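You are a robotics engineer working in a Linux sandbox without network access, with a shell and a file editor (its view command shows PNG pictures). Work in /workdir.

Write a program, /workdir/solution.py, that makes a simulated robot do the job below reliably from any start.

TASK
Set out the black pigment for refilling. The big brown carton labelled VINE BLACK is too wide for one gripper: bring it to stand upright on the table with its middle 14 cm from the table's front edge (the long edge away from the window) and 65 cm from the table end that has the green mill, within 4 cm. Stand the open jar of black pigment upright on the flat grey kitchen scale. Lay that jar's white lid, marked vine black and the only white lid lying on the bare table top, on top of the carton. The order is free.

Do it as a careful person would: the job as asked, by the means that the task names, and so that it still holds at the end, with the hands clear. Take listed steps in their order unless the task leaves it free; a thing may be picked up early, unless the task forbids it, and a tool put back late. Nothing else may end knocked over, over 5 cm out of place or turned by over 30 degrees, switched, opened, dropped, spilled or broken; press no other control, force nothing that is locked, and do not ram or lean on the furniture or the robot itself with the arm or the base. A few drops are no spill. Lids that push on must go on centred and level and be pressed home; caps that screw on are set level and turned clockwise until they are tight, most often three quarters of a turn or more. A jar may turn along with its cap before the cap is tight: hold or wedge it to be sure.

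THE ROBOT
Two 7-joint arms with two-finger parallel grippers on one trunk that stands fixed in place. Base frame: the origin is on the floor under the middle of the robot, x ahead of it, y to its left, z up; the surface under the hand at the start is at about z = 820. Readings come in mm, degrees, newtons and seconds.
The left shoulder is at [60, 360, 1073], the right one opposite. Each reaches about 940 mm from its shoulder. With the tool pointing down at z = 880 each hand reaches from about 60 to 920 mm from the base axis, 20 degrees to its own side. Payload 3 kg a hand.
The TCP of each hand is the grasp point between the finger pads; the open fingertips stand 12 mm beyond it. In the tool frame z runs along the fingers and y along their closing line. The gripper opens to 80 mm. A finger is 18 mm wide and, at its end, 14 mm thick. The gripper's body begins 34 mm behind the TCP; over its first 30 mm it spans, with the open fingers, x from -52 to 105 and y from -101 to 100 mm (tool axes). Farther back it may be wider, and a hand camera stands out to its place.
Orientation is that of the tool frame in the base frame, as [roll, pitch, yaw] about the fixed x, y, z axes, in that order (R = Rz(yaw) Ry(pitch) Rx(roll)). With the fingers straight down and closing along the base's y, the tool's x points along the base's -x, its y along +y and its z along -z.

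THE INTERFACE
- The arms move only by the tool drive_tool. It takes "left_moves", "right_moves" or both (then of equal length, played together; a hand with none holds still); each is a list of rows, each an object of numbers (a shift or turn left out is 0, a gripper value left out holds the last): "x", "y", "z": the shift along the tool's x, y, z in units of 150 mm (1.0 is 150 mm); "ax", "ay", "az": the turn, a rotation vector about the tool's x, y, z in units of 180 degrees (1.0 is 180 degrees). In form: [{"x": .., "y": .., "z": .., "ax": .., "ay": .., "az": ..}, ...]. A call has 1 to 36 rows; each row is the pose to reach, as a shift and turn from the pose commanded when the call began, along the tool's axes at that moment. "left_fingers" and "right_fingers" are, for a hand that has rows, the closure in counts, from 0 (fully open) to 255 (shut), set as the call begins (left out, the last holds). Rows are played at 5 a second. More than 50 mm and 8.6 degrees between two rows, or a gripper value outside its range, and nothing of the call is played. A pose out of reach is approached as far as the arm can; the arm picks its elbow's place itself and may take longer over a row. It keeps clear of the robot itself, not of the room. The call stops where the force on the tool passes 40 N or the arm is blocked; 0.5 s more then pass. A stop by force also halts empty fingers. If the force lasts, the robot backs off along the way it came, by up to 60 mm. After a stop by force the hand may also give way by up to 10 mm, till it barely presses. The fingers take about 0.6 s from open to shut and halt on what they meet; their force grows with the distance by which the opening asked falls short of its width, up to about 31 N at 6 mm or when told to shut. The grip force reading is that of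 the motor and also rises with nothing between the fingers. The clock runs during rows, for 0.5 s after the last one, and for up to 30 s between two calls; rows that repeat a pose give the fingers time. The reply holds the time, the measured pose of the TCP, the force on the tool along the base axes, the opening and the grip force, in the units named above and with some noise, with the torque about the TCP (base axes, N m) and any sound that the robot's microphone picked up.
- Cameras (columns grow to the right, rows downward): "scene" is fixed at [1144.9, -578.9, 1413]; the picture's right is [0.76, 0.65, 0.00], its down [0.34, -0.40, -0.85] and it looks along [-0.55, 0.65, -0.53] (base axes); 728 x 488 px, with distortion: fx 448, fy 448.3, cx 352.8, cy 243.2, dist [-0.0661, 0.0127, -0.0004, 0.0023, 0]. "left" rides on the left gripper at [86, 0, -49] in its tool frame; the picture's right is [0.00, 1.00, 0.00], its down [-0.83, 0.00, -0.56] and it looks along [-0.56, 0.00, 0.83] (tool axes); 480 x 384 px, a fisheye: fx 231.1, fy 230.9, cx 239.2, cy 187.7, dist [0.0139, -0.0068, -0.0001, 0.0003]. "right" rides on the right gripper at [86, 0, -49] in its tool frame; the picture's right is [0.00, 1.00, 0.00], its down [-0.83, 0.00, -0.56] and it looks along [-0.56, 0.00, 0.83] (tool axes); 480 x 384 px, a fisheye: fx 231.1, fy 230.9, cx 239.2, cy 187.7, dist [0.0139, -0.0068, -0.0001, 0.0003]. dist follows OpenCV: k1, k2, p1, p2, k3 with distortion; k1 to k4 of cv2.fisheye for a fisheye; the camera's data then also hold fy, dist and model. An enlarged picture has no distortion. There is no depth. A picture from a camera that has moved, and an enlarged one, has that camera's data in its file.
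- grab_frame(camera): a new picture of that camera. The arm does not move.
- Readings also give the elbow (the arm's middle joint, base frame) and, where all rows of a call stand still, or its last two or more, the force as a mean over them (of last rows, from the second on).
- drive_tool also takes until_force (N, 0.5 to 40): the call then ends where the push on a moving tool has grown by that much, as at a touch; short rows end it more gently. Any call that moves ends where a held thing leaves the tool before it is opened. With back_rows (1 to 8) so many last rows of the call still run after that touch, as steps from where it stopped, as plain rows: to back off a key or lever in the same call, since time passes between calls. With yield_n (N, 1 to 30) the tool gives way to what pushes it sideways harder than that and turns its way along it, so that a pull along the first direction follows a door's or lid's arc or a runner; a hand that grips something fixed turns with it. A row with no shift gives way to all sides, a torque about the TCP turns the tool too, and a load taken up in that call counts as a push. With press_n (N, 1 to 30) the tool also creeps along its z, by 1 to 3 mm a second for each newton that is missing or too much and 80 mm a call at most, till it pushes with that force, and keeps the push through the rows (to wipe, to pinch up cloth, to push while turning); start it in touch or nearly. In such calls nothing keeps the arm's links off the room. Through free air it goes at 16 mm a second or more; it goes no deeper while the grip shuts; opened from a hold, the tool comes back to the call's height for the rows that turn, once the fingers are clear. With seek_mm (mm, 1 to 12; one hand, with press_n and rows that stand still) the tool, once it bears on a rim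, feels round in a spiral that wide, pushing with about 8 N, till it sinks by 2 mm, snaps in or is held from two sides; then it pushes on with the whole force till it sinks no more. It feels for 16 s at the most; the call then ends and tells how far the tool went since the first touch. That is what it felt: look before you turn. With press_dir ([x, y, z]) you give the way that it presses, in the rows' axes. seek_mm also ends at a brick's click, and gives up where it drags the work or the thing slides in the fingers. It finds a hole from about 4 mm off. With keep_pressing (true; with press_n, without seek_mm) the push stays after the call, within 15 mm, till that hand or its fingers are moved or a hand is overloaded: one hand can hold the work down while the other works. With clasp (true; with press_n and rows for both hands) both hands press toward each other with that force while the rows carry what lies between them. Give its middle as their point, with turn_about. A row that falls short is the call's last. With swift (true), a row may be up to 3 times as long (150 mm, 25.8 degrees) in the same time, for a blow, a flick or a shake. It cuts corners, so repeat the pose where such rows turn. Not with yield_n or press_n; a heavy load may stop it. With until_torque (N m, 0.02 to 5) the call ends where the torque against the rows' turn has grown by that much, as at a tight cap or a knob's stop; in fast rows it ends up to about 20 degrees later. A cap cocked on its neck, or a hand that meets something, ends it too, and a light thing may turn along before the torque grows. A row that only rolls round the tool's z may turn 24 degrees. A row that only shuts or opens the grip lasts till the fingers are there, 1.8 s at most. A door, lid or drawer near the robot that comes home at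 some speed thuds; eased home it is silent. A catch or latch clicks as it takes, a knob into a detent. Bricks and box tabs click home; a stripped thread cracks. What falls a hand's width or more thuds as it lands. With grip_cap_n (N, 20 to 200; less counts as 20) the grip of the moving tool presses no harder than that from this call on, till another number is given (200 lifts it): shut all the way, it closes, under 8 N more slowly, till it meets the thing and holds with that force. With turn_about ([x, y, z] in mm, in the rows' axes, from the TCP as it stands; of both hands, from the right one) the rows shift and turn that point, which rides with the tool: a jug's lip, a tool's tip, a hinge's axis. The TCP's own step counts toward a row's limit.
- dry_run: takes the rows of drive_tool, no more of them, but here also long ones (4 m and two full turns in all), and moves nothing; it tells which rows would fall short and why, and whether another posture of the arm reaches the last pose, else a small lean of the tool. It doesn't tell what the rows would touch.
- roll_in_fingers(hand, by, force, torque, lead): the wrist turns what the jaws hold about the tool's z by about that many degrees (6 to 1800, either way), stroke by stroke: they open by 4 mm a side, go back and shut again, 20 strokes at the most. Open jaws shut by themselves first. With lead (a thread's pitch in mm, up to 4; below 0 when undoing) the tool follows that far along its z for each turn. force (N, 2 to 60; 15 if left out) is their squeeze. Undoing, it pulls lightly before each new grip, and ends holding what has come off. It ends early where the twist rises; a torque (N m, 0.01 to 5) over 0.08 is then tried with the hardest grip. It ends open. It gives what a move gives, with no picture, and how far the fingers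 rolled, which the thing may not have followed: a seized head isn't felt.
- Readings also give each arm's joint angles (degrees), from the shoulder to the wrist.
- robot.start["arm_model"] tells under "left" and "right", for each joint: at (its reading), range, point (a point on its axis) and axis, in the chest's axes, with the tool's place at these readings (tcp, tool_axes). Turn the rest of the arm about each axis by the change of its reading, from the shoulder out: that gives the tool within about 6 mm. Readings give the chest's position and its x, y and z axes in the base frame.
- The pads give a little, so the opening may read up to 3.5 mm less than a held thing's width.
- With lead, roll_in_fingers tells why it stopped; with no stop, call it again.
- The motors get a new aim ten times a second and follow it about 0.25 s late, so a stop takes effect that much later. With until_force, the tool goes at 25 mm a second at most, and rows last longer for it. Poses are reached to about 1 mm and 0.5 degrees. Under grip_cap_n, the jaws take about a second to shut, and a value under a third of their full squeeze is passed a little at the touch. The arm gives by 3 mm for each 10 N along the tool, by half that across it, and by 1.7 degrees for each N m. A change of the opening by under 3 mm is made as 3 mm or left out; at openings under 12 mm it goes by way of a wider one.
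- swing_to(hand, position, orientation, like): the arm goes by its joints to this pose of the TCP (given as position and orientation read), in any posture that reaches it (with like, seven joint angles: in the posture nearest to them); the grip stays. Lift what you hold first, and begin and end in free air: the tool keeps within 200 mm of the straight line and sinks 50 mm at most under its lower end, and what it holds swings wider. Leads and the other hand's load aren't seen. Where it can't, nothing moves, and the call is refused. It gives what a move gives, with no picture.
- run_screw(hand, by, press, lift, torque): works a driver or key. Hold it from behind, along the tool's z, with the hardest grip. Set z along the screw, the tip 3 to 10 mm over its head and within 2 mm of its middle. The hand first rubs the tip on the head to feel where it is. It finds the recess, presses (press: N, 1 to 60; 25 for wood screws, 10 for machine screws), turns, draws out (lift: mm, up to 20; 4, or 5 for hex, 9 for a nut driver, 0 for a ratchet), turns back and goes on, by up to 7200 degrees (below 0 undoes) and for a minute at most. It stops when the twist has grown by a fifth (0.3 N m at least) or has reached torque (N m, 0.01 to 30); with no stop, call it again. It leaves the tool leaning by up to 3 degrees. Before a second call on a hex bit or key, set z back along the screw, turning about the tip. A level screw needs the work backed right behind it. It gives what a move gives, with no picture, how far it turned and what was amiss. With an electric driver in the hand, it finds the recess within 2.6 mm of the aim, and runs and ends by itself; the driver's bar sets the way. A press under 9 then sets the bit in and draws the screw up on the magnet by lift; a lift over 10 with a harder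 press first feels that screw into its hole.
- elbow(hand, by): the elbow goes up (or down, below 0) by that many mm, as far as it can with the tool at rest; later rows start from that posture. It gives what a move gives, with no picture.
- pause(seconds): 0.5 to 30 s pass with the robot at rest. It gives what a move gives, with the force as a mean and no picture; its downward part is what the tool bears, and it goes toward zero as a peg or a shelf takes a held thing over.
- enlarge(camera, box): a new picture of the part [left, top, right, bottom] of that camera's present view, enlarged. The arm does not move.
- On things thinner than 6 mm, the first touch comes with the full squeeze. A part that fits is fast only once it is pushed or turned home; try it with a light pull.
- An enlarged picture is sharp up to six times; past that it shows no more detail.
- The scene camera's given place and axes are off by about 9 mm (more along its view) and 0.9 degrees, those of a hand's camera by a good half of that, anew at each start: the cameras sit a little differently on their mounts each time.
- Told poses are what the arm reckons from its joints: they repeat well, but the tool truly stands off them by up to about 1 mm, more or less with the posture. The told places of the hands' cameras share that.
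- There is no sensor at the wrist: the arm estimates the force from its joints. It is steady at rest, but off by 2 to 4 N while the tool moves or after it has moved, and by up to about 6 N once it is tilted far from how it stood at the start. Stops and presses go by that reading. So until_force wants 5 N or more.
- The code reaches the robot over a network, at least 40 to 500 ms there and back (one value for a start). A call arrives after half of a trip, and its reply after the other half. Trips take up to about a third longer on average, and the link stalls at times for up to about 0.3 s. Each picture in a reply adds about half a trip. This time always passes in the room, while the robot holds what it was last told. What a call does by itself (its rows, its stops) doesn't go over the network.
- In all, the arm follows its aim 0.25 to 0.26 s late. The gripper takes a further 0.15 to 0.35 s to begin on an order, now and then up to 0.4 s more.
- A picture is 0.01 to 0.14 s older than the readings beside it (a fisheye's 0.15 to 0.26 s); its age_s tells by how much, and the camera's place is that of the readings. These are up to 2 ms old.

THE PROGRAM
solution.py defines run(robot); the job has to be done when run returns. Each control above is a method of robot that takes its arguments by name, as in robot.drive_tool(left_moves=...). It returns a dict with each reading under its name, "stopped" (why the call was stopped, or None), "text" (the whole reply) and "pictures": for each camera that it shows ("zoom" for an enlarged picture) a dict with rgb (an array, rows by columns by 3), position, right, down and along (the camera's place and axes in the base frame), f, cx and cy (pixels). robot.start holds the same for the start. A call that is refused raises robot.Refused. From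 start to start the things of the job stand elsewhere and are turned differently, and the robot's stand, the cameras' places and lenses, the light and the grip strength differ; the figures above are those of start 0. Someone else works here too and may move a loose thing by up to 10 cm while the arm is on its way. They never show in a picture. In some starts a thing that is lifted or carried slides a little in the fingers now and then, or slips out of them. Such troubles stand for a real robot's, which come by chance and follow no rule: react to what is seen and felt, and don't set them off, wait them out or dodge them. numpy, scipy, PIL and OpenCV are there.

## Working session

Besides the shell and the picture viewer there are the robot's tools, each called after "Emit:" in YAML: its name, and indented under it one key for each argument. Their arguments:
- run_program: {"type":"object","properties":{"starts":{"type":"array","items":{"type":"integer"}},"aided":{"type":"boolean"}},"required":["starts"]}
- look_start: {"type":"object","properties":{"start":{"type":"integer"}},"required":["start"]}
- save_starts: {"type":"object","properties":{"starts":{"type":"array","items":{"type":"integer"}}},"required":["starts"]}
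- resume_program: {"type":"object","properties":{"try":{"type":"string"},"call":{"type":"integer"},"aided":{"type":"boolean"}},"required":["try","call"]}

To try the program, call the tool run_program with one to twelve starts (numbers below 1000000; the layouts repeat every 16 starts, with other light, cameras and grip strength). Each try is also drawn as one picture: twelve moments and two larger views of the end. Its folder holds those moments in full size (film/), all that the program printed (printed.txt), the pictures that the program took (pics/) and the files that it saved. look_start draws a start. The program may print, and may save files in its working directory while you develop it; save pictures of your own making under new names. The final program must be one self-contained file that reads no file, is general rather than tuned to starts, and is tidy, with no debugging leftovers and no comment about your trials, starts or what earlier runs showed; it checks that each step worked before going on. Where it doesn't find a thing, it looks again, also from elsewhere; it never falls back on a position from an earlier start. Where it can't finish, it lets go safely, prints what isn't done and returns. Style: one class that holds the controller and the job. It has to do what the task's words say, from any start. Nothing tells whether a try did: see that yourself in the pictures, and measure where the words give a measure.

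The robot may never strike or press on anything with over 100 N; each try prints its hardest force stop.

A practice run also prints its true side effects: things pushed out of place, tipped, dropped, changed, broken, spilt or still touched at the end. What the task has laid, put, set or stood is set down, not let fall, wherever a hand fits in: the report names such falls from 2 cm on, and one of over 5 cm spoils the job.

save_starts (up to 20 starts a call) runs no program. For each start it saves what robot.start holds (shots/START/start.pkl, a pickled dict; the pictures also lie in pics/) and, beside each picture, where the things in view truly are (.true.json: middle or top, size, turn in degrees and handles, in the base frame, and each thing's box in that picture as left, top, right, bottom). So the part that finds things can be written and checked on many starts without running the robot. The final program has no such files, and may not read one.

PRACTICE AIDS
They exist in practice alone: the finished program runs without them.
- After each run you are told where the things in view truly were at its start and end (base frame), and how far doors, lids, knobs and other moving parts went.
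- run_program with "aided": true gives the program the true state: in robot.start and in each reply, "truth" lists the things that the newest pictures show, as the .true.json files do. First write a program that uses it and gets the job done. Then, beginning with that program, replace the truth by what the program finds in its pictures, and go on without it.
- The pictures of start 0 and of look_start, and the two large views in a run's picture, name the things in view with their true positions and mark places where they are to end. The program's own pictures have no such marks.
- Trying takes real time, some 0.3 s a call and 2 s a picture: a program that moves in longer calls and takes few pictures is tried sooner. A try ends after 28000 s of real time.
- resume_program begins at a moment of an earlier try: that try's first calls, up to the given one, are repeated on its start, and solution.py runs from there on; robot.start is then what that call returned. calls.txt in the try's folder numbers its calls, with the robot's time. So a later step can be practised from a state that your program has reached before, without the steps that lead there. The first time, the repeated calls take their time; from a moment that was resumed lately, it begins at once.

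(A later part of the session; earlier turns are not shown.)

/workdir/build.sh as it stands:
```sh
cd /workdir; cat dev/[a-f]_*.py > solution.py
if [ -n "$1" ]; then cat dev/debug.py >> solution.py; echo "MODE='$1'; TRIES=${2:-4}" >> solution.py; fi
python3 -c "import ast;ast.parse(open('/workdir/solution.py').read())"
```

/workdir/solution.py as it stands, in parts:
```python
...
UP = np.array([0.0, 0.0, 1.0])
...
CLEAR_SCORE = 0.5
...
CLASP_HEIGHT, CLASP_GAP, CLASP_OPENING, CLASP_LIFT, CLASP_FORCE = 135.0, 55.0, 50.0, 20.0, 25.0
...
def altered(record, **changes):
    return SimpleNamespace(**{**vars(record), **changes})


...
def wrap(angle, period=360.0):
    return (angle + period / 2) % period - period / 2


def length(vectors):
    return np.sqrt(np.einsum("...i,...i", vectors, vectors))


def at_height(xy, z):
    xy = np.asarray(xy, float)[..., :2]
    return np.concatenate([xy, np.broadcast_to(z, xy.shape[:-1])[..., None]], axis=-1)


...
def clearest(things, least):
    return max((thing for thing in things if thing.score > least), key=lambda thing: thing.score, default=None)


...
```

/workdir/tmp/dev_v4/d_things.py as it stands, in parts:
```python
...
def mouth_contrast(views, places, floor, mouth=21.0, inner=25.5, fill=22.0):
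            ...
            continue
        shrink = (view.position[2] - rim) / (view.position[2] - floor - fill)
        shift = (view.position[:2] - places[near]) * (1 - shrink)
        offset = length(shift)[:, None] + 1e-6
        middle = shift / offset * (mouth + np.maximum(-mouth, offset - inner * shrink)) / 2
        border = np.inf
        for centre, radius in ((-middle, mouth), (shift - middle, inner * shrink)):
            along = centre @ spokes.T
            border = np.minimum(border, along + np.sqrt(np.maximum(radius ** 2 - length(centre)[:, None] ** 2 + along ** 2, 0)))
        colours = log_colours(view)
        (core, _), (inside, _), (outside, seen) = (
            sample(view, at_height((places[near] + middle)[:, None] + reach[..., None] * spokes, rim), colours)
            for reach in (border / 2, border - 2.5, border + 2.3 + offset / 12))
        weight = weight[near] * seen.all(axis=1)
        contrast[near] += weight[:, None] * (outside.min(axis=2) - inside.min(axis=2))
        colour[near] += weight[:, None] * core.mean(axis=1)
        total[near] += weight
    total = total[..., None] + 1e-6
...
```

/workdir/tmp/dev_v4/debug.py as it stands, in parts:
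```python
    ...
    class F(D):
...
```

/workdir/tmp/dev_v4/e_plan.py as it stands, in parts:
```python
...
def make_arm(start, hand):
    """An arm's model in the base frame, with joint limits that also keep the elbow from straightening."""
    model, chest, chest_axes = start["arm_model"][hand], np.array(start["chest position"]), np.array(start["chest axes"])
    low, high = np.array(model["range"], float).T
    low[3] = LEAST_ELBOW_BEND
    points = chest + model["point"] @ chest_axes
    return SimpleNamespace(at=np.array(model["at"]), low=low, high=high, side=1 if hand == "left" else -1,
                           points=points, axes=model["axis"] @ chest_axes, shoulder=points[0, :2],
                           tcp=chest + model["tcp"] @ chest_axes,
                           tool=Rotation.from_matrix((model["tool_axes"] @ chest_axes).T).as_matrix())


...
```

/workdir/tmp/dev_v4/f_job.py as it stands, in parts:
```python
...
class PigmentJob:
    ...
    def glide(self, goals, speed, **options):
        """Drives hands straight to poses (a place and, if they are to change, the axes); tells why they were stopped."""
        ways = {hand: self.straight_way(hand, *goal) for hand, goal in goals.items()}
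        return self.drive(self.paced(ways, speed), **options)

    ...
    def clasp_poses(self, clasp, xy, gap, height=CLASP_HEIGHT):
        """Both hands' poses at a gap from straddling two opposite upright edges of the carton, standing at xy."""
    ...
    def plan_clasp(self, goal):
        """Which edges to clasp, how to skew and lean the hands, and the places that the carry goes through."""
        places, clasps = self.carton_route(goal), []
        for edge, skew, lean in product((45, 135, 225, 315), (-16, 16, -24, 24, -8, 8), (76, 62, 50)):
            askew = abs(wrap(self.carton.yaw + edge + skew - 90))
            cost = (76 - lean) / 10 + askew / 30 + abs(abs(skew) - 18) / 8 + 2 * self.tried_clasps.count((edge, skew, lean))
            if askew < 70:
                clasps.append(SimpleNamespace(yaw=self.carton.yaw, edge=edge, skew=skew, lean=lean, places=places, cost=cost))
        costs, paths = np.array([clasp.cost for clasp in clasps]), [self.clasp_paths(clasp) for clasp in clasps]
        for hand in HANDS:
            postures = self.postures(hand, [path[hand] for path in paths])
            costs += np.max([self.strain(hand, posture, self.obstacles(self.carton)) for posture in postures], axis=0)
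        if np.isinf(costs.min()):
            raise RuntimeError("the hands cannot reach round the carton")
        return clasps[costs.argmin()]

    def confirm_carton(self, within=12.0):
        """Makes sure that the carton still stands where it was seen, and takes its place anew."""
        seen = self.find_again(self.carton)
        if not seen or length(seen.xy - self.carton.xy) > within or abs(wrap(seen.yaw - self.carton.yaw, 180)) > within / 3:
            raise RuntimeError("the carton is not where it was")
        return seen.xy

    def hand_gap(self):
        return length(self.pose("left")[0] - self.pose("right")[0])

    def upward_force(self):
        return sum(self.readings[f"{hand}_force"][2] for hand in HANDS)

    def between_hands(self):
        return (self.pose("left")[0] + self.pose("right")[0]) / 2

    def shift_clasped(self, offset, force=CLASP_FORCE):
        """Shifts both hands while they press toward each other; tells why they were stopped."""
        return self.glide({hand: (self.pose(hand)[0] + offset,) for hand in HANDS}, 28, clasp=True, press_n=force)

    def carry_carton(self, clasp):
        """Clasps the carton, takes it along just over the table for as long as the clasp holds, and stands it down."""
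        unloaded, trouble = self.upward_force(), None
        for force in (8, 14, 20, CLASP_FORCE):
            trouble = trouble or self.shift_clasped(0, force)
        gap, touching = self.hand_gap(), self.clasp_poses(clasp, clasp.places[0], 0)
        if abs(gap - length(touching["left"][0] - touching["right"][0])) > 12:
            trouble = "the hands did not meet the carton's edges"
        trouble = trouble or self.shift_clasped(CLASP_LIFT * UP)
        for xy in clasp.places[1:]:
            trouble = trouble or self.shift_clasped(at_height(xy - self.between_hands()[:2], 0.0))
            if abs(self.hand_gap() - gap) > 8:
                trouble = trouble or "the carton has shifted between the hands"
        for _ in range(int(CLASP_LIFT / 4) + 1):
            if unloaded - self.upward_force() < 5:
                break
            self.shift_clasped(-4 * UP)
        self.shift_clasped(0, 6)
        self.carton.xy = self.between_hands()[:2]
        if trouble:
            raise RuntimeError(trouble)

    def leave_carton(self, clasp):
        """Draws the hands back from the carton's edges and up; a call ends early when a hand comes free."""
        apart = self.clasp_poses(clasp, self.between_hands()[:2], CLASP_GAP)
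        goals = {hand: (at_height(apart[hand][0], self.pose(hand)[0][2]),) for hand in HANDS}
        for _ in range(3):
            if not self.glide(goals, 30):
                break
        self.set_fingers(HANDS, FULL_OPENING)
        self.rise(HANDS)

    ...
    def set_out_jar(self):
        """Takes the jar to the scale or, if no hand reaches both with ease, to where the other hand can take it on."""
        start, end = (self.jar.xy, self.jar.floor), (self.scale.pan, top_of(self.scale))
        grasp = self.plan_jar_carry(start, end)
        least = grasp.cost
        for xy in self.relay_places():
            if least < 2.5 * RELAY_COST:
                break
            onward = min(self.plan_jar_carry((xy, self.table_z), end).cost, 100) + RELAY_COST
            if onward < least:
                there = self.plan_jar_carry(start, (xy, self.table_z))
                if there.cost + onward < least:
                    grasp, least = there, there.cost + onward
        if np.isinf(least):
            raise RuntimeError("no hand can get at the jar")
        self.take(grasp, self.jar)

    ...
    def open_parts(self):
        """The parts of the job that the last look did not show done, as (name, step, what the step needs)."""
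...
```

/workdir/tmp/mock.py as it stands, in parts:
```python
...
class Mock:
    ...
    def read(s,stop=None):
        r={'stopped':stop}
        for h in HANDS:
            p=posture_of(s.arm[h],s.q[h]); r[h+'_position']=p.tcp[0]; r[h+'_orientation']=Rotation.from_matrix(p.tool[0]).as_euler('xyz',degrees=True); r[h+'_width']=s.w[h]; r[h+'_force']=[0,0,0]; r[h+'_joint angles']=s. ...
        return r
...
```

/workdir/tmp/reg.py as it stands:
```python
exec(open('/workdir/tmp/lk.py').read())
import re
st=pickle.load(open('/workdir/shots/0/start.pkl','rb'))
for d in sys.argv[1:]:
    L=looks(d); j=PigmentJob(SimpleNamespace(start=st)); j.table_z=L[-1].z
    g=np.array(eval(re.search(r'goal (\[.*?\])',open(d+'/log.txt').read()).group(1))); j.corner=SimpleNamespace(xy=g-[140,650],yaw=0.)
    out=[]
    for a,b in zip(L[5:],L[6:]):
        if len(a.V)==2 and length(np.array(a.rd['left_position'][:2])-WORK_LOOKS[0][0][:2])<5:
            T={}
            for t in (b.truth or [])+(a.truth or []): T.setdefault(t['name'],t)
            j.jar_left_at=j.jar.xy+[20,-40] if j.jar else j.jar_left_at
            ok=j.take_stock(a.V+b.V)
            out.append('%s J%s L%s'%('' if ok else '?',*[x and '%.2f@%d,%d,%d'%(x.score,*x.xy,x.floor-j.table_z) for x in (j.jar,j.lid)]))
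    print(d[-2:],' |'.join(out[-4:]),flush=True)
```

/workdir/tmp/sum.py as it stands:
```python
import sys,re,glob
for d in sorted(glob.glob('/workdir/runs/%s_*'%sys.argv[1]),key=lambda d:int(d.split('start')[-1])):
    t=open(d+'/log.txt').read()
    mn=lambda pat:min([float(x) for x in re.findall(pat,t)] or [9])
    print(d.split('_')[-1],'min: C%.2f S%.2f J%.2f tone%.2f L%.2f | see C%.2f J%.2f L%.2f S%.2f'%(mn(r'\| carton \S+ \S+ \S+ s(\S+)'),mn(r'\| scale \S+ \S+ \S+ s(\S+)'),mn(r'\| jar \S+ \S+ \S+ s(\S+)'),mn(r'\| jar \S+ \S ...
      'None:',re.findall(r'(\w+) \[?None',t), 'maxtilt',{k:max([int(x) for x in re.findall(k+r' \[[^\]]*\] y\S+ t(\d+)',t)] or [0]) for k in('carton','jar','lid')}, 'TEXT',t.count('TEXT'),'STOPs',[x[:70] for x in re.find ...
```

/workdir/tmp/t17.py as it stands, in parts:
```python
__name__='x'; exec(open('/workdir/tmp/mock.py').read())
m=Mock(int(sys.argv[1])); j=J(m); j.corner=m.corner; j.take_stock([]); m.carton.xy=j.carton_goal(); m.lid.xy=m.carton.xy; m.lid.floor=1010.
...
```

Emit:
run_program:
  starts: [58,59,60,62,63,64]
  aided: true

```text
start 58: the program ran to its end; ended at 451 s after 221 calls; force stops 0; side effects: none; picture: runs/018_start58/film.png
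truly, at the start (base frame, mm): stock carton middle [585.0, 92.0, 915.0], turned -63.0 degrees; table front top [505.0, 250.0, 820.0], turned -90.0 degrees; pigment jar middle [704.0, 429.0, 843.0], turned 25.0 degrees; kitchen scale pan top [783.0, -171.0, 838.0], turned -93.0 degrees; jar lid middle [750.0, 10.0, 825.0], turned -90.0 degrees; pigment jar middle [752.0, 321.0, 843.0], turned -170.0 degrees; pigment jar middle [744.0, 260.0, 843.0], turned -70.0 degrees; pigment jar middle [710.0, 213.0, 843.0], turned 85.0 degrees; kitchen scale tare button middle [676.0, -221.0, 839.0], slid to -0.0 (shut 0.0, open 2.0); pigment jar middle [797.0, 278.0, 843.0], turned -80.0 degrees; pigment jar middle [808.0, 336.0, 843.0], turned 170.0 degrees; pigment jar middle [780.0, 217.0, 843.0], turned -110.0 degrees; pigment jar middle [748.0, 171.0, 843.0], turned 170.0 degrees; pigment jar middle [835.0, 233.0, 843.0], turned -150.0 degrees; pigment jar middle [853.0, 287.0, 843.0], turned -50.0 degrees; pigment jar middle [873.0, 341.0, 843.0], turned 10.0 degrees
truly, at the end (base frame, mm): stock carton middle [517.0, -107.0, 915.0], turned -59.0 degrees; table front top [505.0, 250.0, 820.0], turned -90.0 degrees; pigment jar middle [785.0, -173.0, 861.0], turned -21.0 degrees; kitchen scale pan top [783.0, -171.0, 838.0], turned -93.0 degrees; jar lid middle [518.0, -107.0, 1015.0], turned -92.0 degrees; pigment jar middle [748.0, 171.0, 843.0], turned 170.0 degrees; pigment jar middle [710.0, 213.0, 843.0], turned 85.0 degrees; pigment jar middle [788.0, 132.0, 843.0], turned -50.0 degrees; pigment jar middle [780.0, 217.0, 843.0], turned -110.0 degrees; pigment jar middle [744.0, 260.0, 843.0], turned -70.0 degrees; pigment jar middle [821.0, 178.0, 843.0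], turned -70.0 degrees; pigment jar middle [852.0, 131.0, 843.0], turned 10.0 degrees; pigment jar middle [797.0, 278.0, 843.0], turned -80.0 degrees; pigment jar middle [835.0, 233.0, 843.0], turned -150.0 degrees; pigment jar middle [752.0, 321.0, 843.0], turned -170.0 degrees; pigment jar middle [878.0, 181.0, 843.0], turned 150.0 degrees
truly, parts that move: kitchen scale tare button slides from 0 (shut) to 2 (open) mm: -0 at the start, -0 to -0 on the way, -0 at the end; mill crank turns from 0 (shut) to 360 (open) degrees: 0 at the start, 0 to 0 on the way, 0 at the end
Setback with the lid on the carton: injected drop
Setback with the jar on the scale: injected drop
Done.

start 59: the program ran to its end; ended at 777 s after 334 calls; force stops 0; side effects: none; picture: runs/018_start59/film.png
truly, at the start (base frame, mm): stock carton middle [589.0, 308.0, 915.0], turned 103.0 degrees; table front top [555.0, 300.0, 820.0], turned -90.0 degrees; pigment jar middle [770.0, 464.0, 843.0], turned -16.0 degrees; kitchen scale pan top [833.0, -121.0, 838.0], turned -93.0 degrees; jar lid middle [800.0, 60.0, 825.0], turned -90.0 degrees; pigment jar middle [760.0, 263.0, 843.0], turned 85.0 degrees; pigment jar middle [794.0, 310.0, 843.0], turned -70.0 degrees; kitchen scale tare button middle [726.0, -170.0, 839.0], slid to -0.0 (shut 0.0, open 2.0); pigment jar middle [802.0, 371.0, 843.0], turned -170.0 degrees; pigment jar middle [798.0, 221.0, 843.0], turned 170.0 degrees
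truly, at the end (base frame, mm): stock carton middle [562.0, -53.0, 915.0], turned 113.0 degrees; table front top [555.0, 300.0, 820.0], turned -90.0 degrees; pigment jar middle [835.0, -118.0, 861.0], turned -67.0 degrees; kitchen scale pan top [833.0, -121.0, 838.0], turned -93.0 degrees; jar lid middle [563.0, -53.0, 1015.0], turned -46.0 degrees; pigment jar middle [798.0, 221.0, 843.0], turned 170.0 degrees; pigment jar middle [760.0, 263.0, 843.0], turned 85.0 degrees; pigment jar middle [838.0, 182.0, 843.0], turned -50.0 degrees; pigment jar middle [830.0, 267.0, 843.0], turned -110.0 degrees; pigment jar middle [794.0, 310.0, 843.0], turned -70.0 degrees; pigment jar middle [871.0, 228.0, 843.0], turned -70.0 degrees; pigment jar middle [902.0, 182.0, 843.0], turned 10.0 degrees; pigment jar middle [885.0, 283.0, 843.0], turned -150.0 degrees; pigment jar middle [847.0, 328.0, 843.0], turned -80.0 degrees; pigment jar middle [802.0, 371.0, 843.0], turned -170.0 degrees; pigment jar middle [928.0, 231.0, 843.0], turned 150.0 degrees
truly, parts that move: kitchen scale tare button slides from 0 (shut) to 2 (open) mm: -0 at the start, -0 to -0 on the way, -0 at the end; mill crank turns from 0 (shut) to 360 (open) degrees: 0 at the start, 0 to 0 on the way, 0 at the end; paper drawer slides from 0 (shut) to 360 (open) mm: 0 at the start, 0 to 0 on the way, 0 at the end
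Setback with the carton at its place: stopped in row 3 (right hand): the force on the tool changed by as much as was asked; the commanded pose now lies on the row's line, as far along as the tool got
Setback with the lid on the carton: injected drop
Setback with the jar on the scale: injected drop
Done.

start 60: the program ran to its end; ended at 496 s after 243 calls; force stops 0; side effects: none; picture: runs/018_start60/film.png
truly, at the start (base frame, mm): stock carton middle [606.0, 87.0, 915.0], turned 123.0 degrees; table front top [505.0, 300.0, 820.0], turned -90.0 degrees; pigment jar middle [681.0, 462.0, 843.0], turned 93.0 degrees; kitchen scale pan top [783.0, -121.0, 838.0], turned -93.0 degrees; jar lid middle [750.0, 60.0, 825.0], turned -90.0 degrees; kitchen scale tare button middle [676.0, -171.0, 839.0], slid to -0.0 (shut 0.0, open 2.0); kitchen scale middle [765.0, -120.0, 829.0], turned -93.0 degrees; mortar middle [750.0, -400.0, 865.0], turned -90.0 degrees; teaspoon middle [760.0, -265.0, 827.0], turned 2.0 degrees; pigment jar middle [710.0, 263.0, 843.0], turned 85.0 degrees
truly, at the end (base frame, mm): stock carton middle [514.0, -47.0, 915.0], turned 127.0 degrees; table front top [505.0, 300.0, 820.0], turned -90.0 degrees; pigment jar middle [786.0, -122.0, 861.0], turned 46.0 degrees; kitchen scale pan top [783.0, -121.0, 838.0], turned -93.0 degrees; jar lid middle [514.0, -46.0, 1015.0], turned -109.0 degrees; pigment jar middle [748.0, 221.0, 843.0], turned 170.0 degrees; pigment jar middle [788.0, 182.0, 843.0], turned -50.0 degrees; pigment jar middle [710.0, 263.0, 843.0], turned 85.0 degrees; pigment jar middle [780.0, 267.0, 843.0], turned -110.0 degrees; pigment jar middle [821.0, 228.0, 843.0], turned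 -70.0 degrees; pigment jar middle [744.0, 310.0, 843.0], turned -70.0 degrees; pigment jar middle [852.0, 181.0, 843.0], turned 10.0 degrees; pigment jar middle [835.0, 283.0, 843.0], turned -150.0 degrees; pigment jar middle [878.0, 231.0, 843.0], turned 150.0 degrees; pigment jar middle [797.0, 328.0, 843.0], turned -80.0 degrees; pigment jar middle [752.0, 371.0, 843.0], turned -170.0 degrees
truly, parts that move: kitchen scale tare button slides from 0 (shut) to 2 (open) mm: -0 at the start, -0 to -0 on the way, -0 at the end; mill crank turns from 0 (shut) to 360 (open) degrees: 0 at the start, 0 to 0 on the way, 0 at the end
Setback with the carton at its place: stopped in row 4 (right hand): the force on the tool changed by as much as was asked; the commanded pose now lies on the row's line, as far along as the tool got
Setback with the lid on the carton: injected drop
Setback with the jar on the scale: injected drop
Done.

start 62: the program ran to its end; ended at 550 s after 265 calls; force stops 0; side effects: none; picture: runs/018_start62/film.png
truly, at the start (base frame, mm): stock carton middle [557.0, 56.0, 915.0], turned -30.0 degrees; table front top [505.0, 300.0, 820.0], turned -90.0 degrees; pigment jar middle [743.0, 478.0, 843.0], turned 150.0 degrees; kitchen scale pan top [783.0, -121.0, 838.0], turned -93.0 degrees; jar lid middle [750.0, 60.0, 825.0], turned -90.0 degrees; pigment jar middle [710.0, 263.0, 843.0], turned 85.0 degrees; pigment jar middle [744.0, 310.0, 843.0], turned -70.0 degrees; pigment jar middle [752.0, 371.0, 843.0], turned -170.0 degrees; pigment jar middle [748.0, 221.0, 843.0], turned 170.0 degrees; pigment jar middle [780.0, 267.0, 843.0], turned -110.0 degrees; kitchen scale tare button middle [676.0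, -171.0, 839.0], slid to -0.0 (shut 0.0, open 2.0); pigment jar middle [797.0, 328.0, 843.0], turned -80.0 degrees; pigment jar middle [808.0, 386.0, 843.0], turned 170.0 degrees; pigment jar middle [788.0, 182.0, 843.0], turned -50.0 degrees; pigment jar middle [821.0, 228.0, 843.0], turned -70.0 degrees; pigment jar middle [835.0, 283.0, 843.0], turned -150.0 degrees
truly, at the end (base frame, mm): stock carton middle [521.0, -50.0, 915.0], turned -30.0 degrees; table front top [505.0, 300.0, 820.0], turned -90.0 degrees; pigment jar middle [789.0, -94.0, 861.0], turned 101.0 degrees; kitchen scale pan top [783.0, -121.0, 838.0], turned -93.0 degrees; jar lid middle [521.0, -49.0, 1015.0], turned -99.0 degrees; pigment jar middle [748.0, 221.0, 843.0], turned 170.0 degrees; pigment jar middle [788.0, 182.0, 843.0], turned -50.0 degrees; pigment jar middle [710.0, 263.0, 843.0], turned 85.0 degrees; pigment jar middle [780.0, 267.0, 843.0], turned -110.0 degrees; pigment jar middle [821.0, 228.0, 843.0], turned -70.0 degrees; pigment jar middle [744.0, 310.0, 843.0], turned -70.0 degrees; pigment jar middle [852.0, 181.0, 843.0], turned 10.0 degrees; pigment jar middle [835.0, 283.0, 843.0], turned -150.0 degrees; pigment jar middle [797.0, 328.0, 843.0], turned -80.0 degrees; pigment jar middle [878.0, 231.0, 843.0], turned 150.0 degrees; pigment jar middle [752.0, 371.0, 843.0], turned -170.0 degrees
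truly, parts that move: kitchen scale tare button slides from 0 (shut) to 2 (open) mm: -0 at the start, -0 to -0 on the way, -0 at the end; mill crank turns from 0 (shut) to 360 (open) degrees: 0 at the start, 0 to 0 on the way, 0 at the end
Setback with the lid on the carton: injected drop
Setback with the jar on the scale: injected drop
Done.

start 63: the program ran to its end; ended at 688 s after 296 calls; force stops 0; side effects: none; picture: runs/018_start63/film.png
truly, at the start (base frame, mm): stock carton middle [560.0, 174.0, 915.0], turned 25.0 degrees; table front top [505.0, 250.0, 820.0], turned -90.0 degrees; pigment jar middle [674.0, 364.0, 843.0], turned 1.0 degrees; kitchen scale pan top [783.0, -171.0, 838.0], turned -93.0 degrees; jar lid middle [750.0, 10.0, 825.0], turned -90.0 degrees; kitchen scale tare button middle [676.0, -220.0, 839.0], slid to -0.0 (shut 0.0, open 2.0); kitchen scale middle [765.0, -170.0, 829.0], turned -93.0 degrees
truly, at the end (base frame, mm): stock carton middle [514.0, -107.0, 915.0], turned 29.0 degrees; table front top [505.0, 250.0, 820.0], turned -90.0 degrees; pigment jar middle [785.0, -168.0, 861.0], turned -39.0 degrees; kitchen scale pan top [783.0, -171.0, 838.0], turned -93.0 degrees; jar lid middle [515.0, -107.0, 1015.0], turned -100.0 degrees; pigment jar middle [748.0, 171.0, 843.0], turned 170.0 degrees; pigment jar middle [710.0, 213.0, 843.0], turned 85.0 degrees; pigment jar middle [788.0, 132.0, 843.0], turned -50.0 degrees; pigment jar middle [780.0, 217.0, 843.0], turned -110.0 degrees; pigment jar middle [744.0, 260.0, 843.0], turned -70.0 degrees; pigment jar middle [821.0, 178.0, 843.0], turned -70.0 degrees; pigment jar middle [852.0, 132.0, 843.0], turned 10.0 degrees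; pigment jar middle [797.0, 278.0, 843.0], turned -80.0 degrees; pigment jar middle [835.0, 233.0, 843.0], turned -150.0 degrees; pigment jar middle [752.0, 321.0, 843.0], turned -170.0 degrees; pigment jar middle [878.0, 181.0, 843.0], turned 150.0 degrees
truly, parts that move: kitchen scale tare button slides from 0 (shut) to 2 (open) mm: -0 at the start, -0 to -0 on the way, -0 at the end; mill crank turns from 0 (shut) to 360 (open) degrees: 0 at the start, 0 to 0 on the way, 0 at the end
Setback with the lid on the carton: injected drop
Setback with the jar on the scale: injected drop
Done.

start 64: the program ran to its end; ended at 342 s after 156 calls; force stops 0; side effects: none; picture: runs/018_start64/film.png
truly, at the start (base frame, mm): stock carton middle [607.0, -27.0, 915.0], turned -132.0 degrees; table front top [555.0, 250.0, 820.0], turned -90.0 degrees; pigment jar middle [767.0, 429.0, 843.0], turned 137.0 degrees; kitchen scale pan top [833.0, -171.0, 838.0], turned -93.0 degrees; jar lid middle [800.0, 10.0, 825.0], turned -90.0 degrees; kitchen scale tare button middle [726.0, -221.0, 839.0], slid to -0.0 (shut 0.0, open 2.0); kitchen scale middle [815.0, -170.0, 829.0], turned -93.0 degrees; pigment jar middle [760.0, 213.0, 843.0], turned 85.0 degrees; teaspoon middle [810.0, -315.0, 827.0], turned 2.0 degrees; pigment jar middle [798.0, 171.0, 843.0], turned 170.0 degrees; pigment jar middle [794.0, 260.0, 843.0], turned -70.0 degrees; mortar middle [800.0, -450.0, 865.0], turned -90.0 degrees
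truly, at the end (base frame, mm): stock carton middle [564.0, -96.0, 915.0], turned -134.0 degrees; table front top [555.0, 250.0, 820.0], turned -90.0 degrees; pigment jar middle [838.0, -167.0, 861.0], turned 83.0 degrees; kitchen scale pan top [833.0, -171.0, 838.0], turned -93.0 degrees; jar lid middle [595.0, -84.0, 1015.0], turned -104.0 degrees; pigment jar middle [760.0, 213.0, 843.0], turned 85.0 degrees; pigment jar middle [798.0, 171.0, 843.0], turned 170.0 degrees; pigment jar middle [838.0, 132.0, 843.0], turned -50.0 degrees; pigment jar middle [794.0, 260.0, 843.0], turned -70.0 degrees; pigment jar middle [830.0, 217.0, 843.0], turned -110.0 degrees; pigment jar middle [871.0, 178.0, 843.0], turned -70.0 degrees; pigment jar middle [802.0, 321.0, 843.0], turned -170.0 degrees; pigment jar middle [847.0, 278.0, 843.0], turned -80.0 degrees; pigment jar middle [902.0, 131.0, 843.0], turned 10.0 degrees; pigment jar middle [885.0, 233.0, 843.0], turned -150.0 degrees; pigment jar middle [928.0, 181.0, 843.0], turned 150.0 degrees
truly, parts that move: kitchen scale tare button slides from 0 (shut) to 2 (open) mm: -0 at the start, -0 to -0 on the way, -0 at the end; mill crank turns from 0 (shut) to 360 (open) degrees: 0 at the start, 0 to 0 on the way, 0 at the end; paper drawer slides from 0 (shut) to 360 (open) mm: 0 at the start, 0 to 0 on the way, 0 at the end
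Setback with the lid on the carton: injected drop
Setback with the jar on the scale: injected drop
Done.
```

```bash
cd /workdir; python3 tmp/sum.py 018 | cut -c1-230; for s in 59 62 63; do echo == $s; grep -E "INJ|CLASP|GRASP" runs/018_start$s/log.txt | cut -c1-130; done; grep -B5 "PRINT Setback with the carton" runs/018_start{59,60}/log.txt -h | cut -c1-200 | grep -v "PRINT\|fingers"
```

```text
start58 min: C0.96 S0.84 J1.11 tone1.10 L0.76 | see C0.85 J1.17 L0.83 S0.87 None: [] maxtilt {'carton': 2, 'jar': 1, 'lid': 0} TEXT 0 STOPs []
start59 min: C0.91 S0.83 J1.14 tone1.02 L0.49 | see C0.81 J1.28 L0.69 S0.88 None: ['lid', 'lid', 'lid', 'lid'] maxtilt {'carton': 2, 'jar': 1, 'lid': 180} TEXT 0 STOPs ['the held thing left the tool carton [562, -53, 915] y113 t0 
start60 min: C0.95 S0.81 J0.89 tone1.13 L0.75 | see C0.84 J1.23 L0.63 S0.85 None: [] maxtilt {'carton': 2, 'jar': 1, 'lid': 0} TEXT 0 STOPs []
start62 min: C0.94 S0.79 J1.11 tone1.15 L0.77 | see C0.80 J1.16 L0.56 S9.00 None: [] maxtilt {'carton': 2, 'jar': 1, 'lid': 2} TEXT 0 STOPs []
start63 min: C0.92 S0.83 J1.01 tone1.03 L0.47 | see C0.81 J1.11 L0.44 S0.91 None: [] maxtilt {'carton': 3, 'jar': 1, 'lid': 1} TEXT 0 STOPs []
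start64 min: C0.92 S0.80 J1.11 tone1.22 L0.74 | see C0.93 J1.15 L0.85 S9.00 None: [] maxtilt {'carton': 1, 'jar': 1, 'lid': 1} TEXT 0 STOPs ['the held thing left the tool carton [564, -96, 915] y-134 t0']
== 59
CLASP -77 135 16 76 [[588, 307], [580, 187], [573, 67], [565, -53]]
CLASP -76 135 24 76 [[530, 245], [541, 145], [553, 46], [565, -53]]
GRASP left tw 110 lean -8 open 80.0 cost 1.8 [[799, 59, 70], [744, 33, 215], [564, -52, 205]]
INJECTED DROP lid [627.8, -23.2, 1043.4]
CLASP -72 135 16 76 [[563, -52], [509, -70], [513, -82]]
GRASP right tw 170 lean 16 open 80.0 cost 9.3 [[623, -29, 70], [623, -29, 215], [510, -84, 205]]
CLASP -70 135 16 76 [[510, -84], [565, -53]]
GRASP left tw 280 lean 0 open 80.0 cost 1.0 [[769, 462, 15], [679, 384, 15], [637, 210, 15], [640, 170, 15]]
GRASP right tw 180 lean -8 open 80.0 cost 5.6 [[640, 169, 33], [688, 157, 33], [778, 31, 33], [832, -124, 33]]
INJECTED DROP jarright [813.6, -68.6, 879.5]
GRASP right tw 40 lean 8 open 80.0 cost 2.9 [[813, -70, 33], [834, -120, 33]]
== 62
CLASP -30 135 -16 76 [[556, 55], [520, -49]]
GRASP left tw 90 lean -8 open 80.0 cost 0.9 [[749, 59, 70], [700, 36, 215], [520, -50, 205]]
INJECTED DROP lid [608.0, -8.6, 1045.0]
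CLASP -30 135 -16 76 [[520, -50], [468, -79]]
GRASP right tw 170 lean 16 open 80.0 cost 5.2 [[607, -8, 70], [607, -8, 215], [468, -80, 205]]
CLASP -30 135 -16 76 [[468, -79], [520, -49]]
GRASP left tw 300 lean 0 open 80.0 cost 0.8 [[742, 476, 15], [646, 404, 15], [592, 224, 15], [690, 90, 15]]
GRASP right tw 310 lean 0 open 80.0 cost 2.5 [[689, 87, 15], [739, 14, 15], [741, 10, 33], [791, -62, 33], [783, -121, 33]]
INJECTED DROP jarright [787.4, -93.0, 878.9]
== 63
CLASP 25 45 16 76 [[560, 174], [545, 81], [529, -12], [514, -105]]
GRASP left tw 320 lean 0 open 80.0 cost 0.7 [[750, 11, 70], [691, -16, 215], [511, -103, 205]]
INJECTED DROP lid [608.6, -56.5, 1043.1]
CLASP 28 45 16 76 [[511, -103], [462, -135]]
GRASP right tw 320 lean -16 open 80.0 cost 3.7 [[609, -55, 70], [609, -55, 215], [462, -135, 205]]
CLASP 29 45 16 76 [[462, -135], [514, -105]]
GRASP left tw 320 lean 8 open 80.0 cost 2.0 [[675, 365, 15], [591, 191, 15], [669, 83, 15], [760, 10, 15]]
GRASP right tw 260 lean -8 open 80.0 cost 1.6 [[761, 10, 15], [767, -34, 15], [768, -38, 33], [786, -170, 33]]
INJECTED DROP jarright [767.9, -35.6, 868.5]
GRASP right tw 60 lean 0 open 80.0 cost 0.5 [[769, -37, 33], [785, -168, 33]]
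  #32 t76 n21 l_force=10 L[638.4, 425.0, 1017.2] F[2, 0, 0] w80.0 R[540.8, 189.6, 1021.7] F[-1, 4, 5] w80.0 STOP stopped in row 13 (right hand): TOUCH carton [530, 246, 915] y104 t0
  #33 t78 n12 l_force=10 L[638.1, 424.8, 1012.6] F[2, 0, -1] w80.0 R[540.4, 190.1, 1021.6] F[-1, 1, 6] w80.0 STOP stopped in row 3 (right hand): TOUCH
  #34 t80 n6  L[638.6, 425.1, 1013.0] F[1, 0, 0] w80.0 R[539.9, 188.9, 1021.9] F[0, 2, 5] w80.0 
  #36 t84 n9  L[639.2, 424.9, 1109.9] F[0, 0, -1] w80.0 R[540.2, 189.0, 1109.0] F[1, 2, 2] w80.0 
--
  #32 t70 n21 l_force=10 L[608.9, 214.6, 1018.6] F[-1, -2, 0] w80.0 R[602.6, -40.0, 1021.3] F[-2, 1, 0] w80.0 STOP stopped in row 13 (right hand): TOUCH carton [649, 45, 915] y126 t0
  #33 t71 n12 l_force=10 L[609.6, 214.8, 1013.5] F[-1, -2, 0] w80.0 R[602.9, -39.9, 1021.1] F[0, 1, 1] w80.0 STOP stopped in row 4 (right hand): TOUCH
  #34 t73 n6  L[609.7, 214.7, 1013.6] F[-1, -2, 0] w80.0 R[602.1, -40.6, 1021.3] F[0, 1, 1] w80.0 
  #36 t77 n9  L[609.7, 214.5, 1109.4] F[-1, -1, 1] w80.0 R[603.1, -40.2, 1109.2] F[0, 0, -4] w80.0 
```

```bash
cd /workdir && cat > tmp/a.py <<'EOF'
import glob,re,numpy as np
for d in sorted(glob.glob('runs/01[5678]_*')):
    prev=None; seq=[]; out=[]
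    for l in open(d+'/log.txt'):
        m=re.search(r'L(\[.*?\]) F(\[.*?\]) w\S+ R(\[.*?\]) F(\[.*?\])',l)
        if not m: continue
        a,fa,b,fb=[np.array(eval(x)) for x in m.groups()]; r=(np.linalg.norm(a-b),fa[2]+fb[2],int(re.search(r' n(\d+)',l).group(1)))
        if 'clasp' in l: seq.append(r)
        else:
            if seq:
                c=[s for s in seq if s[2]>6]
                if c: out.append('g%+.0f load%d-%d end%d'%(seq[0][0]-c[0][0],min(prev[1]-s[1] for s in c),max(prev[1]-s[1] for s in c),prev[1]-seq[-2][1]))
            seq=[]; prev=r
    print(d[-2:],*out,end=' | ')
EOF
python3 tmp/a.py
```

```text
17 g+2 load20-23 end-4 | 21 g+1 load18-21 end-11 | 23 g+7 load14-19 end4 g+2 load19-20 end-12 | 24 g+8 load21-24 end4 | 26 g+9 load22-23 end-13 | 27 g+8 load19-22 end-2 | 28 g+6 load21-22 end5 | 29 g+2 load21-21 end-11 | 30 g+2 load20-22 end-10 | 32 g+6 load20-22 end-11 | 35 g+2 load17-20 end-11 | 36 g+5 load19-19 end3 | 37 g+2 load20-22 end-12 | 40 g+2 load20-21 end-2 | 41 g+7 load18-20 end-12 | 43 g+10 load22-25 end0 | 44 g+7 load22-25 end-8 | 48 g+6 load21-22 end-7 | 49 g+2 load19-23 end4 | 50 g+6 load19-23 end0 | 51 g+2 load21-23 end4 | 52 g+6 load21-23 end-12 | 53 g+3 load18-23 end-3 | 56 g+3 load19-22 end-2 | 57 g+2 load18-19 end2 | 58 g+7 load21-23 end4 | 59 g+7 load21-22 end-1 | 60 g+7 load20-22 end-9 | 61 g+3 load21-22 end-12 | 62 g+2 load21-22 end-9 | 63 g+2 load18-22 end-4 | 64 g+7 load20-24 end1 | 58 g+7 load20-22 end4 | 59 g+8 load21-22 end3 g+6 load20-24 end-5 g+6 load19-20 end-10 | 60 g+1 load18-20 end5 | 62 g+1 load19-19 end-11 g+2 load19-21 end-8 g+1 load19-21 end-10 | 63 g+1 load19-22 end-2 g+1 load19-22 end-15 g+1 load19-23 end-5 | 64 g+7 load15-21 end3 | 
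```

```bash
cd /workdir && python3 - <<'EOF'
F='dev/f_job.py'
t=open(F).read(); i=t.index('    def carry_carton('); k=t.index('    def leave_carton')
t=t[:i]+'''    def press_together(self, clasp):
        """Builds up the clasp's force by steps, for as long as the hands stand as far apart as the carton's edges."""
        touching = self.clasp_poses(clasp, clasp.places[0], 0)
        for force in (8, 14, 20, CLASP_FORCE):
            stopped = self.shift_clasped(0, force)
            slack = self.hand_gap() - length(touching["left"][0] - touching["right"][0])
            if stopped or slack < -12 or (slack > 12 and force == CLASP_FORCE):
                raise RuntimeError(stopped or "the hands did not meet the carton's edges")

    def carry_carton(self, clasp):
        """Clasps the carton, takes it along just over the table for as long as the clasp holds, and stands it down."""
        unloaded = self.upward_force()
        self.press_together(clasp)
        gap = self.hand_gap()

        def borne():
            return unloaded - self.upward_force() > 5 and self.hand_gap() > gap - 20

        trouble = self.shift_clasped(CLASP_LIFT * UP)
        for xy in clasp.places[1:]:
            if not trouble and not (borne() and abs(self.hand_gap() - gap) < 8):
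                trouble = "the carton has slipped between the hands"
            trouble = trouble or self.shift_clasped(at_height(xy - self.between_hands()[:2], 0.0))
        for _ in range(int(CLASP_LIFT / 4) + 1):
            if borne():
                self.shift_clasped(-4 * UP)
        self.shift_clasped(0, 6)
        self.carton.xy = self.between_hands()[:2]
        if trouble:
            raise RuntimeError(trouble)

'''+t[k:]
open(F,'w').write(t)
def sub(f,a,b):
    t=open(f).read(); assert t.count(a)==1,(f,a,t.count(a)); open(f,'w').write(t.replace(a,b))
sub('tmp/mock.py',"r[h+'_force']=[0,0,0]","r[h+'_force']=[0,0,-10 if s.phase=='carton' and 958<p.tcp[0][2]<980 else 0]")
EOF
python3 tmp/mock.py 3 | cut -c1-200; bash build.sh; python3 -m pyflakes solution.py 2>&1 | head; awk 'length>120 {print FILENAME": "FNR": "length}' dev/[a-f]_*.py; python3 - <<'EOF'
import re,ast
t=open('/workdir/solution.py').read(); tree=ast.parse(t)
names=[n.name for n in ast.walk(tree) if isinstance(n,ast.FunctionDef)]+[x.id for n in tree.body if isinstance(n,ast.Assign) for x in ast.walk(n.targets[0]) if isinstance(x,ast.Name)]
print('unused',[n for n in names if len(re.findall(r'\b%s\b'%n,t))<2], len(t.splitlines()))
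EOF
```

```text
3 None  C(135,-16,76) L(l 320 16 c3.7) J(l 70 0 c0.2 [660 110]) J(r 250 -8 c3.7) | Done. | 11s
python3.13: No module named pyflakes
dev/d_things.py: 53: 128
dev/e_plan.py: 5: 121
dev/f_job.py: 73: 121
dev/f_job.py: 282: 124
dev/f_job.py: 284: 126
dev/f_job.py: 296: 124
dev/f_job.py: 630: 121
unused ['__init__'] 1336
```

```bash
cd /workdir && python3 - <<'EOF'
def sub(f,a,b):
    t=open(f).read(); assert t.count(a)==1,(f,a,t.count(a)); open(f,'w').write(t.replace(a,b))
F='dev/f_job.py'
sub('dev/d_things.py','''            border = np.minimum(border, along + np.sqrt(np.maximum(radius ** 2 - length(centre)[:, None] ** 2 + along ** 2, 0)))
''','''            half_chord = np.sqrt(np.maximum(radius ** 2 - length(centre)[:, None] ** 2 + along ** 2, 0))
            border = np.minimum(border, along + half_chord)
''')
sub('dev/e_plan.py','''    model, chest, chest_axes = start["arm_model"][hand], np.array(start["chest position"]), np.array(start["chest axes"])
''','''    model = start["arm_model"][hand]
    chest, chest_axes = np.array(start["chest position"]), np.array(start["chest axes"])
''')
sub(F,'"""Drives hands straight to poses (a place and, if they are to change, the axes); tells why they were stopped."""','"""Drives hands straight to poses (a place, and the axes if they change); tells why they were stopped."""')
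sub(F,'''            cost = (76 - lean) / 10 + askew / 30 + abs(abs(skew) - 18) / 8 + 2 * self.tried_clasps.count((edge, skew, lean))
            if askew < 70:
                clasps.append(SimpleNamespace(yaw=self.carton.yaw, edge=edge, skew=skew, lean=lean, places=places, cost=cost))
''','''            cost = (76 - lean) / 10 + askew / 30 + abs(abs(skew) - 18) / 8
            if askew < 70:
                clasps.append(SimpleNamespace(yaw=self.carton.yaw, edge=edge, skew=skew, lean=lean, places=places,
                                              cost=cost + 2 * self.tried_clasps.count((edge, skew, lean))))
''')
sub(F,'def confirm_carton(self, within=12.0):','def confirm_carton(self):')
sub(F,'> within or abs(wrap(seen.yaw - self.carton.yaw, 180)) > within / 3:','> 12 or abs(wrap(seen.yaw - self.carton.yaw, 180)) > 4:')
EOF
bash build.sh; awk 'length>120' solution.py | wc -l; grep -n -i -E "truth|debug|pickle|open\(|start [0-9]|trial" solution.py; python3 tmp/mock.py 11 | cut -c1-200; cp -r dev tmp/dev_v5; sed -n '/def find_resting/,/def obstacles/p' solution.py
```

```text
1
11 None  C(135,16,76) L(l 110 -16 c1.9) J(l 320 0 c0.9 [590 170]) J(r 30 8 c6.1) | Done. | 15s
    def find_resting(self, finder, views, area, blocks):
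        """What a finder sees on the table and on top of blocks."""
        past = seen_past(self.carton, views)
        things = [thing for thing in finder(past, area, self.table_z) if self.support_at(thing.xy) is None]
        for block in filter(None, blocks):
            on_top = finder(views if block is self.carton else past, square(block.xy, length(block.size[:2]) / 2),
                            top_of(block))
            things += [thing for thing in on_top if self.support_at(thing.xy) is block]
        return things

    def on_table(self, area):
        """An area without the part of it that lies before the table, where the floor has the carton's colour."""
        if not self.corner:
            return area
        front = self.corner.xy[0] - np.tan(np.radians(self.corner.yaw)) * (np.array(area[1::2]) - self.corner.xy[1])
        return (max(area[0], front.min()), *area[1:])

    def take_stock(self, views):
        """Finds the things of the job in views and tells whether all were seen clearly."""
        area = self.on_table(WORK_AREA)
        self.carton = find_carton(views, area, self.table_z, self.carton)
        self.scale = find_scale(views, area, self.table_z, self.scale)
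        jars = self.find_resting(find_jars, views, area, [self.scale])
        self.jar = blackest(jars)
        if not self.jar and self.jar_left_at is not None:
            rims = self.find_resting(find_shaken_jars, views, square(self.jar_left_at, 100), [self.scale])
            self.jar = clearest([rim for rim in rims if not any(10 < length(rim.xy - jar.xy) < 50 for jar in jars)], 0)
        self.other_jars = [jar for jar in jars if not self.jar or side_gap(self.jar, jar.xy) > 12]
        lids = self.find_resting(find_lids, views, area, [self.scale, self.carton])
        self.lid = clearest([lid for lid in lids if lid.floor > self.table_z], 0.2) or clearest(lids, 0.4)
        if not all((self.carton, self.scale, self.jar, self.lid)):
            return False
        return self.jar.score > CLEAR_SCORE and (self.lid.score > CLEAR_SCORE or self.lid.floor > self.table_z)

    def look_round(self):
        """Looks over the work from two places, and from more while something is missing."""
        views = self.look_from(WORK_LOOKS[0])
        for poses in WORK_LOOKS[1:]:
            views += self.look_from(poses)
            if self.take_stock(views):
                return

    def find_again(self, block):
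        """The carton or the scale as the hands see it from where they are, near its last place, or None."""
        finder = find_carton if block is self.carton else find_scale
        return finder(self.look(), self.on_table(square(block.xy, 240)), self.table_z, block)

    def obstacles(self, but):
```

```bash
cd /workdir && python3 - <<'EOF'
def sub(f,a,b):
    t=open(f).read(); assert t.count(a)==1,(f,a,t.count(a)); open(f,'w').write(t.replace(a,b))
F='dev/f_job.py'
sub(F,'''        self.lid = clearest([lid for lid in lids if lid.floor > self.table_z], 0.2) or clearest(lids, 0.4)
        if not all((self.carton, self.scale, self.jar, self.lid)):
            return False
        return self.jar.score > CLEAR_SCORE and (self.lid.score > CLEAR_SCORE or self.lid.floor > self.table_z)
''','''        # White stands out less on the carton and on the scale than on the dark table.
        self.lid = clearest([altered(lid, score=lid.score + 0.2 * (lid.floor > self.table_z)) for lid in lids], 0.4)
        return all(thing and thing.score > CLEAR_SCORE for thing in (self.carton, self.scale, self.jar, self.lid))
''')
sub(F,'"""Takes the jar to the scale or, if no hand reaches both with ease, to where the other hand can take it on."""','"""Takes the jar to the scale or, if no hand reaches both with ease, to where the other can take it on."""')
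EOF
bash build.sh; awk 'length>120' solution.py; python3 tmp/reg.py runs/016_start50 runs/018_start63
```

```text
            ready = [(name, step) for name, step, needs in self.open_parts() if all(needs) and tried.count(name) < tries]
50  J1.21@729,464,0 L0.69@750,10,0 | J1.22@728,464,0 L0.75@512,-108,190 | J0.91@760,8,0 L0.76@512,-108,190 | J1.13@786,-173,18 L0.76@512,-108,190
63  J1.05@675,365,0 L0.67@514,-105,190 | J1.02@761,10,0 L0.68@514,-105,190 | J1.01@769,-37,0 L0.67@514,-105,190 | J1.28@785,-167,18 L0.69@514,-105,190
```

```bash
cd /workdir && python3 - <<'EOF'
def sub(f,a,b):
    t=open(f).read(); assert t.count(a)==1,(f,a,t.count(a)); open(f,'w').write(t.replace(a,b))
sub('dev/f_job.py','''self.open_parts() if all(needs) and tried.count(name) < tries]''','''self.open_parts()
                     if all(needs) and tried.count(name) < tries]''')
EOF
bash build.sh; cp -r dev tmp/dev_v6; tail -n 24 solution.py; md5sum solution.py
```

```text
        return [part[:3] for part in parts if not part[3]]

    def work(self, tries=8):
        if not self.take_stock(self.survey()):
            self.look_round()
        tried = []
        while True:
            ready = [(name, step) for name, step, needs in self.open_parts()
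                     if all(needs) and tried.count(name) < tries]
            if not ready:
                break
            name, step = ready[0]
            tried.append(name)
            try:
                step()
            except (RuntimeError, self.robot.Refused) as trouble:
                print(f"Setback with {name}: {trouble}")
            self.look_round()
        left_open = [name for name, _, _ in self.open_parts()]
        print("Not done: " + "; ".join(left_open) if left_open else "Done.")


def run(robot):
    PigmentJob(robot).work()
dfe62de3e017035772a37e02ee2e0889  solution.py
```

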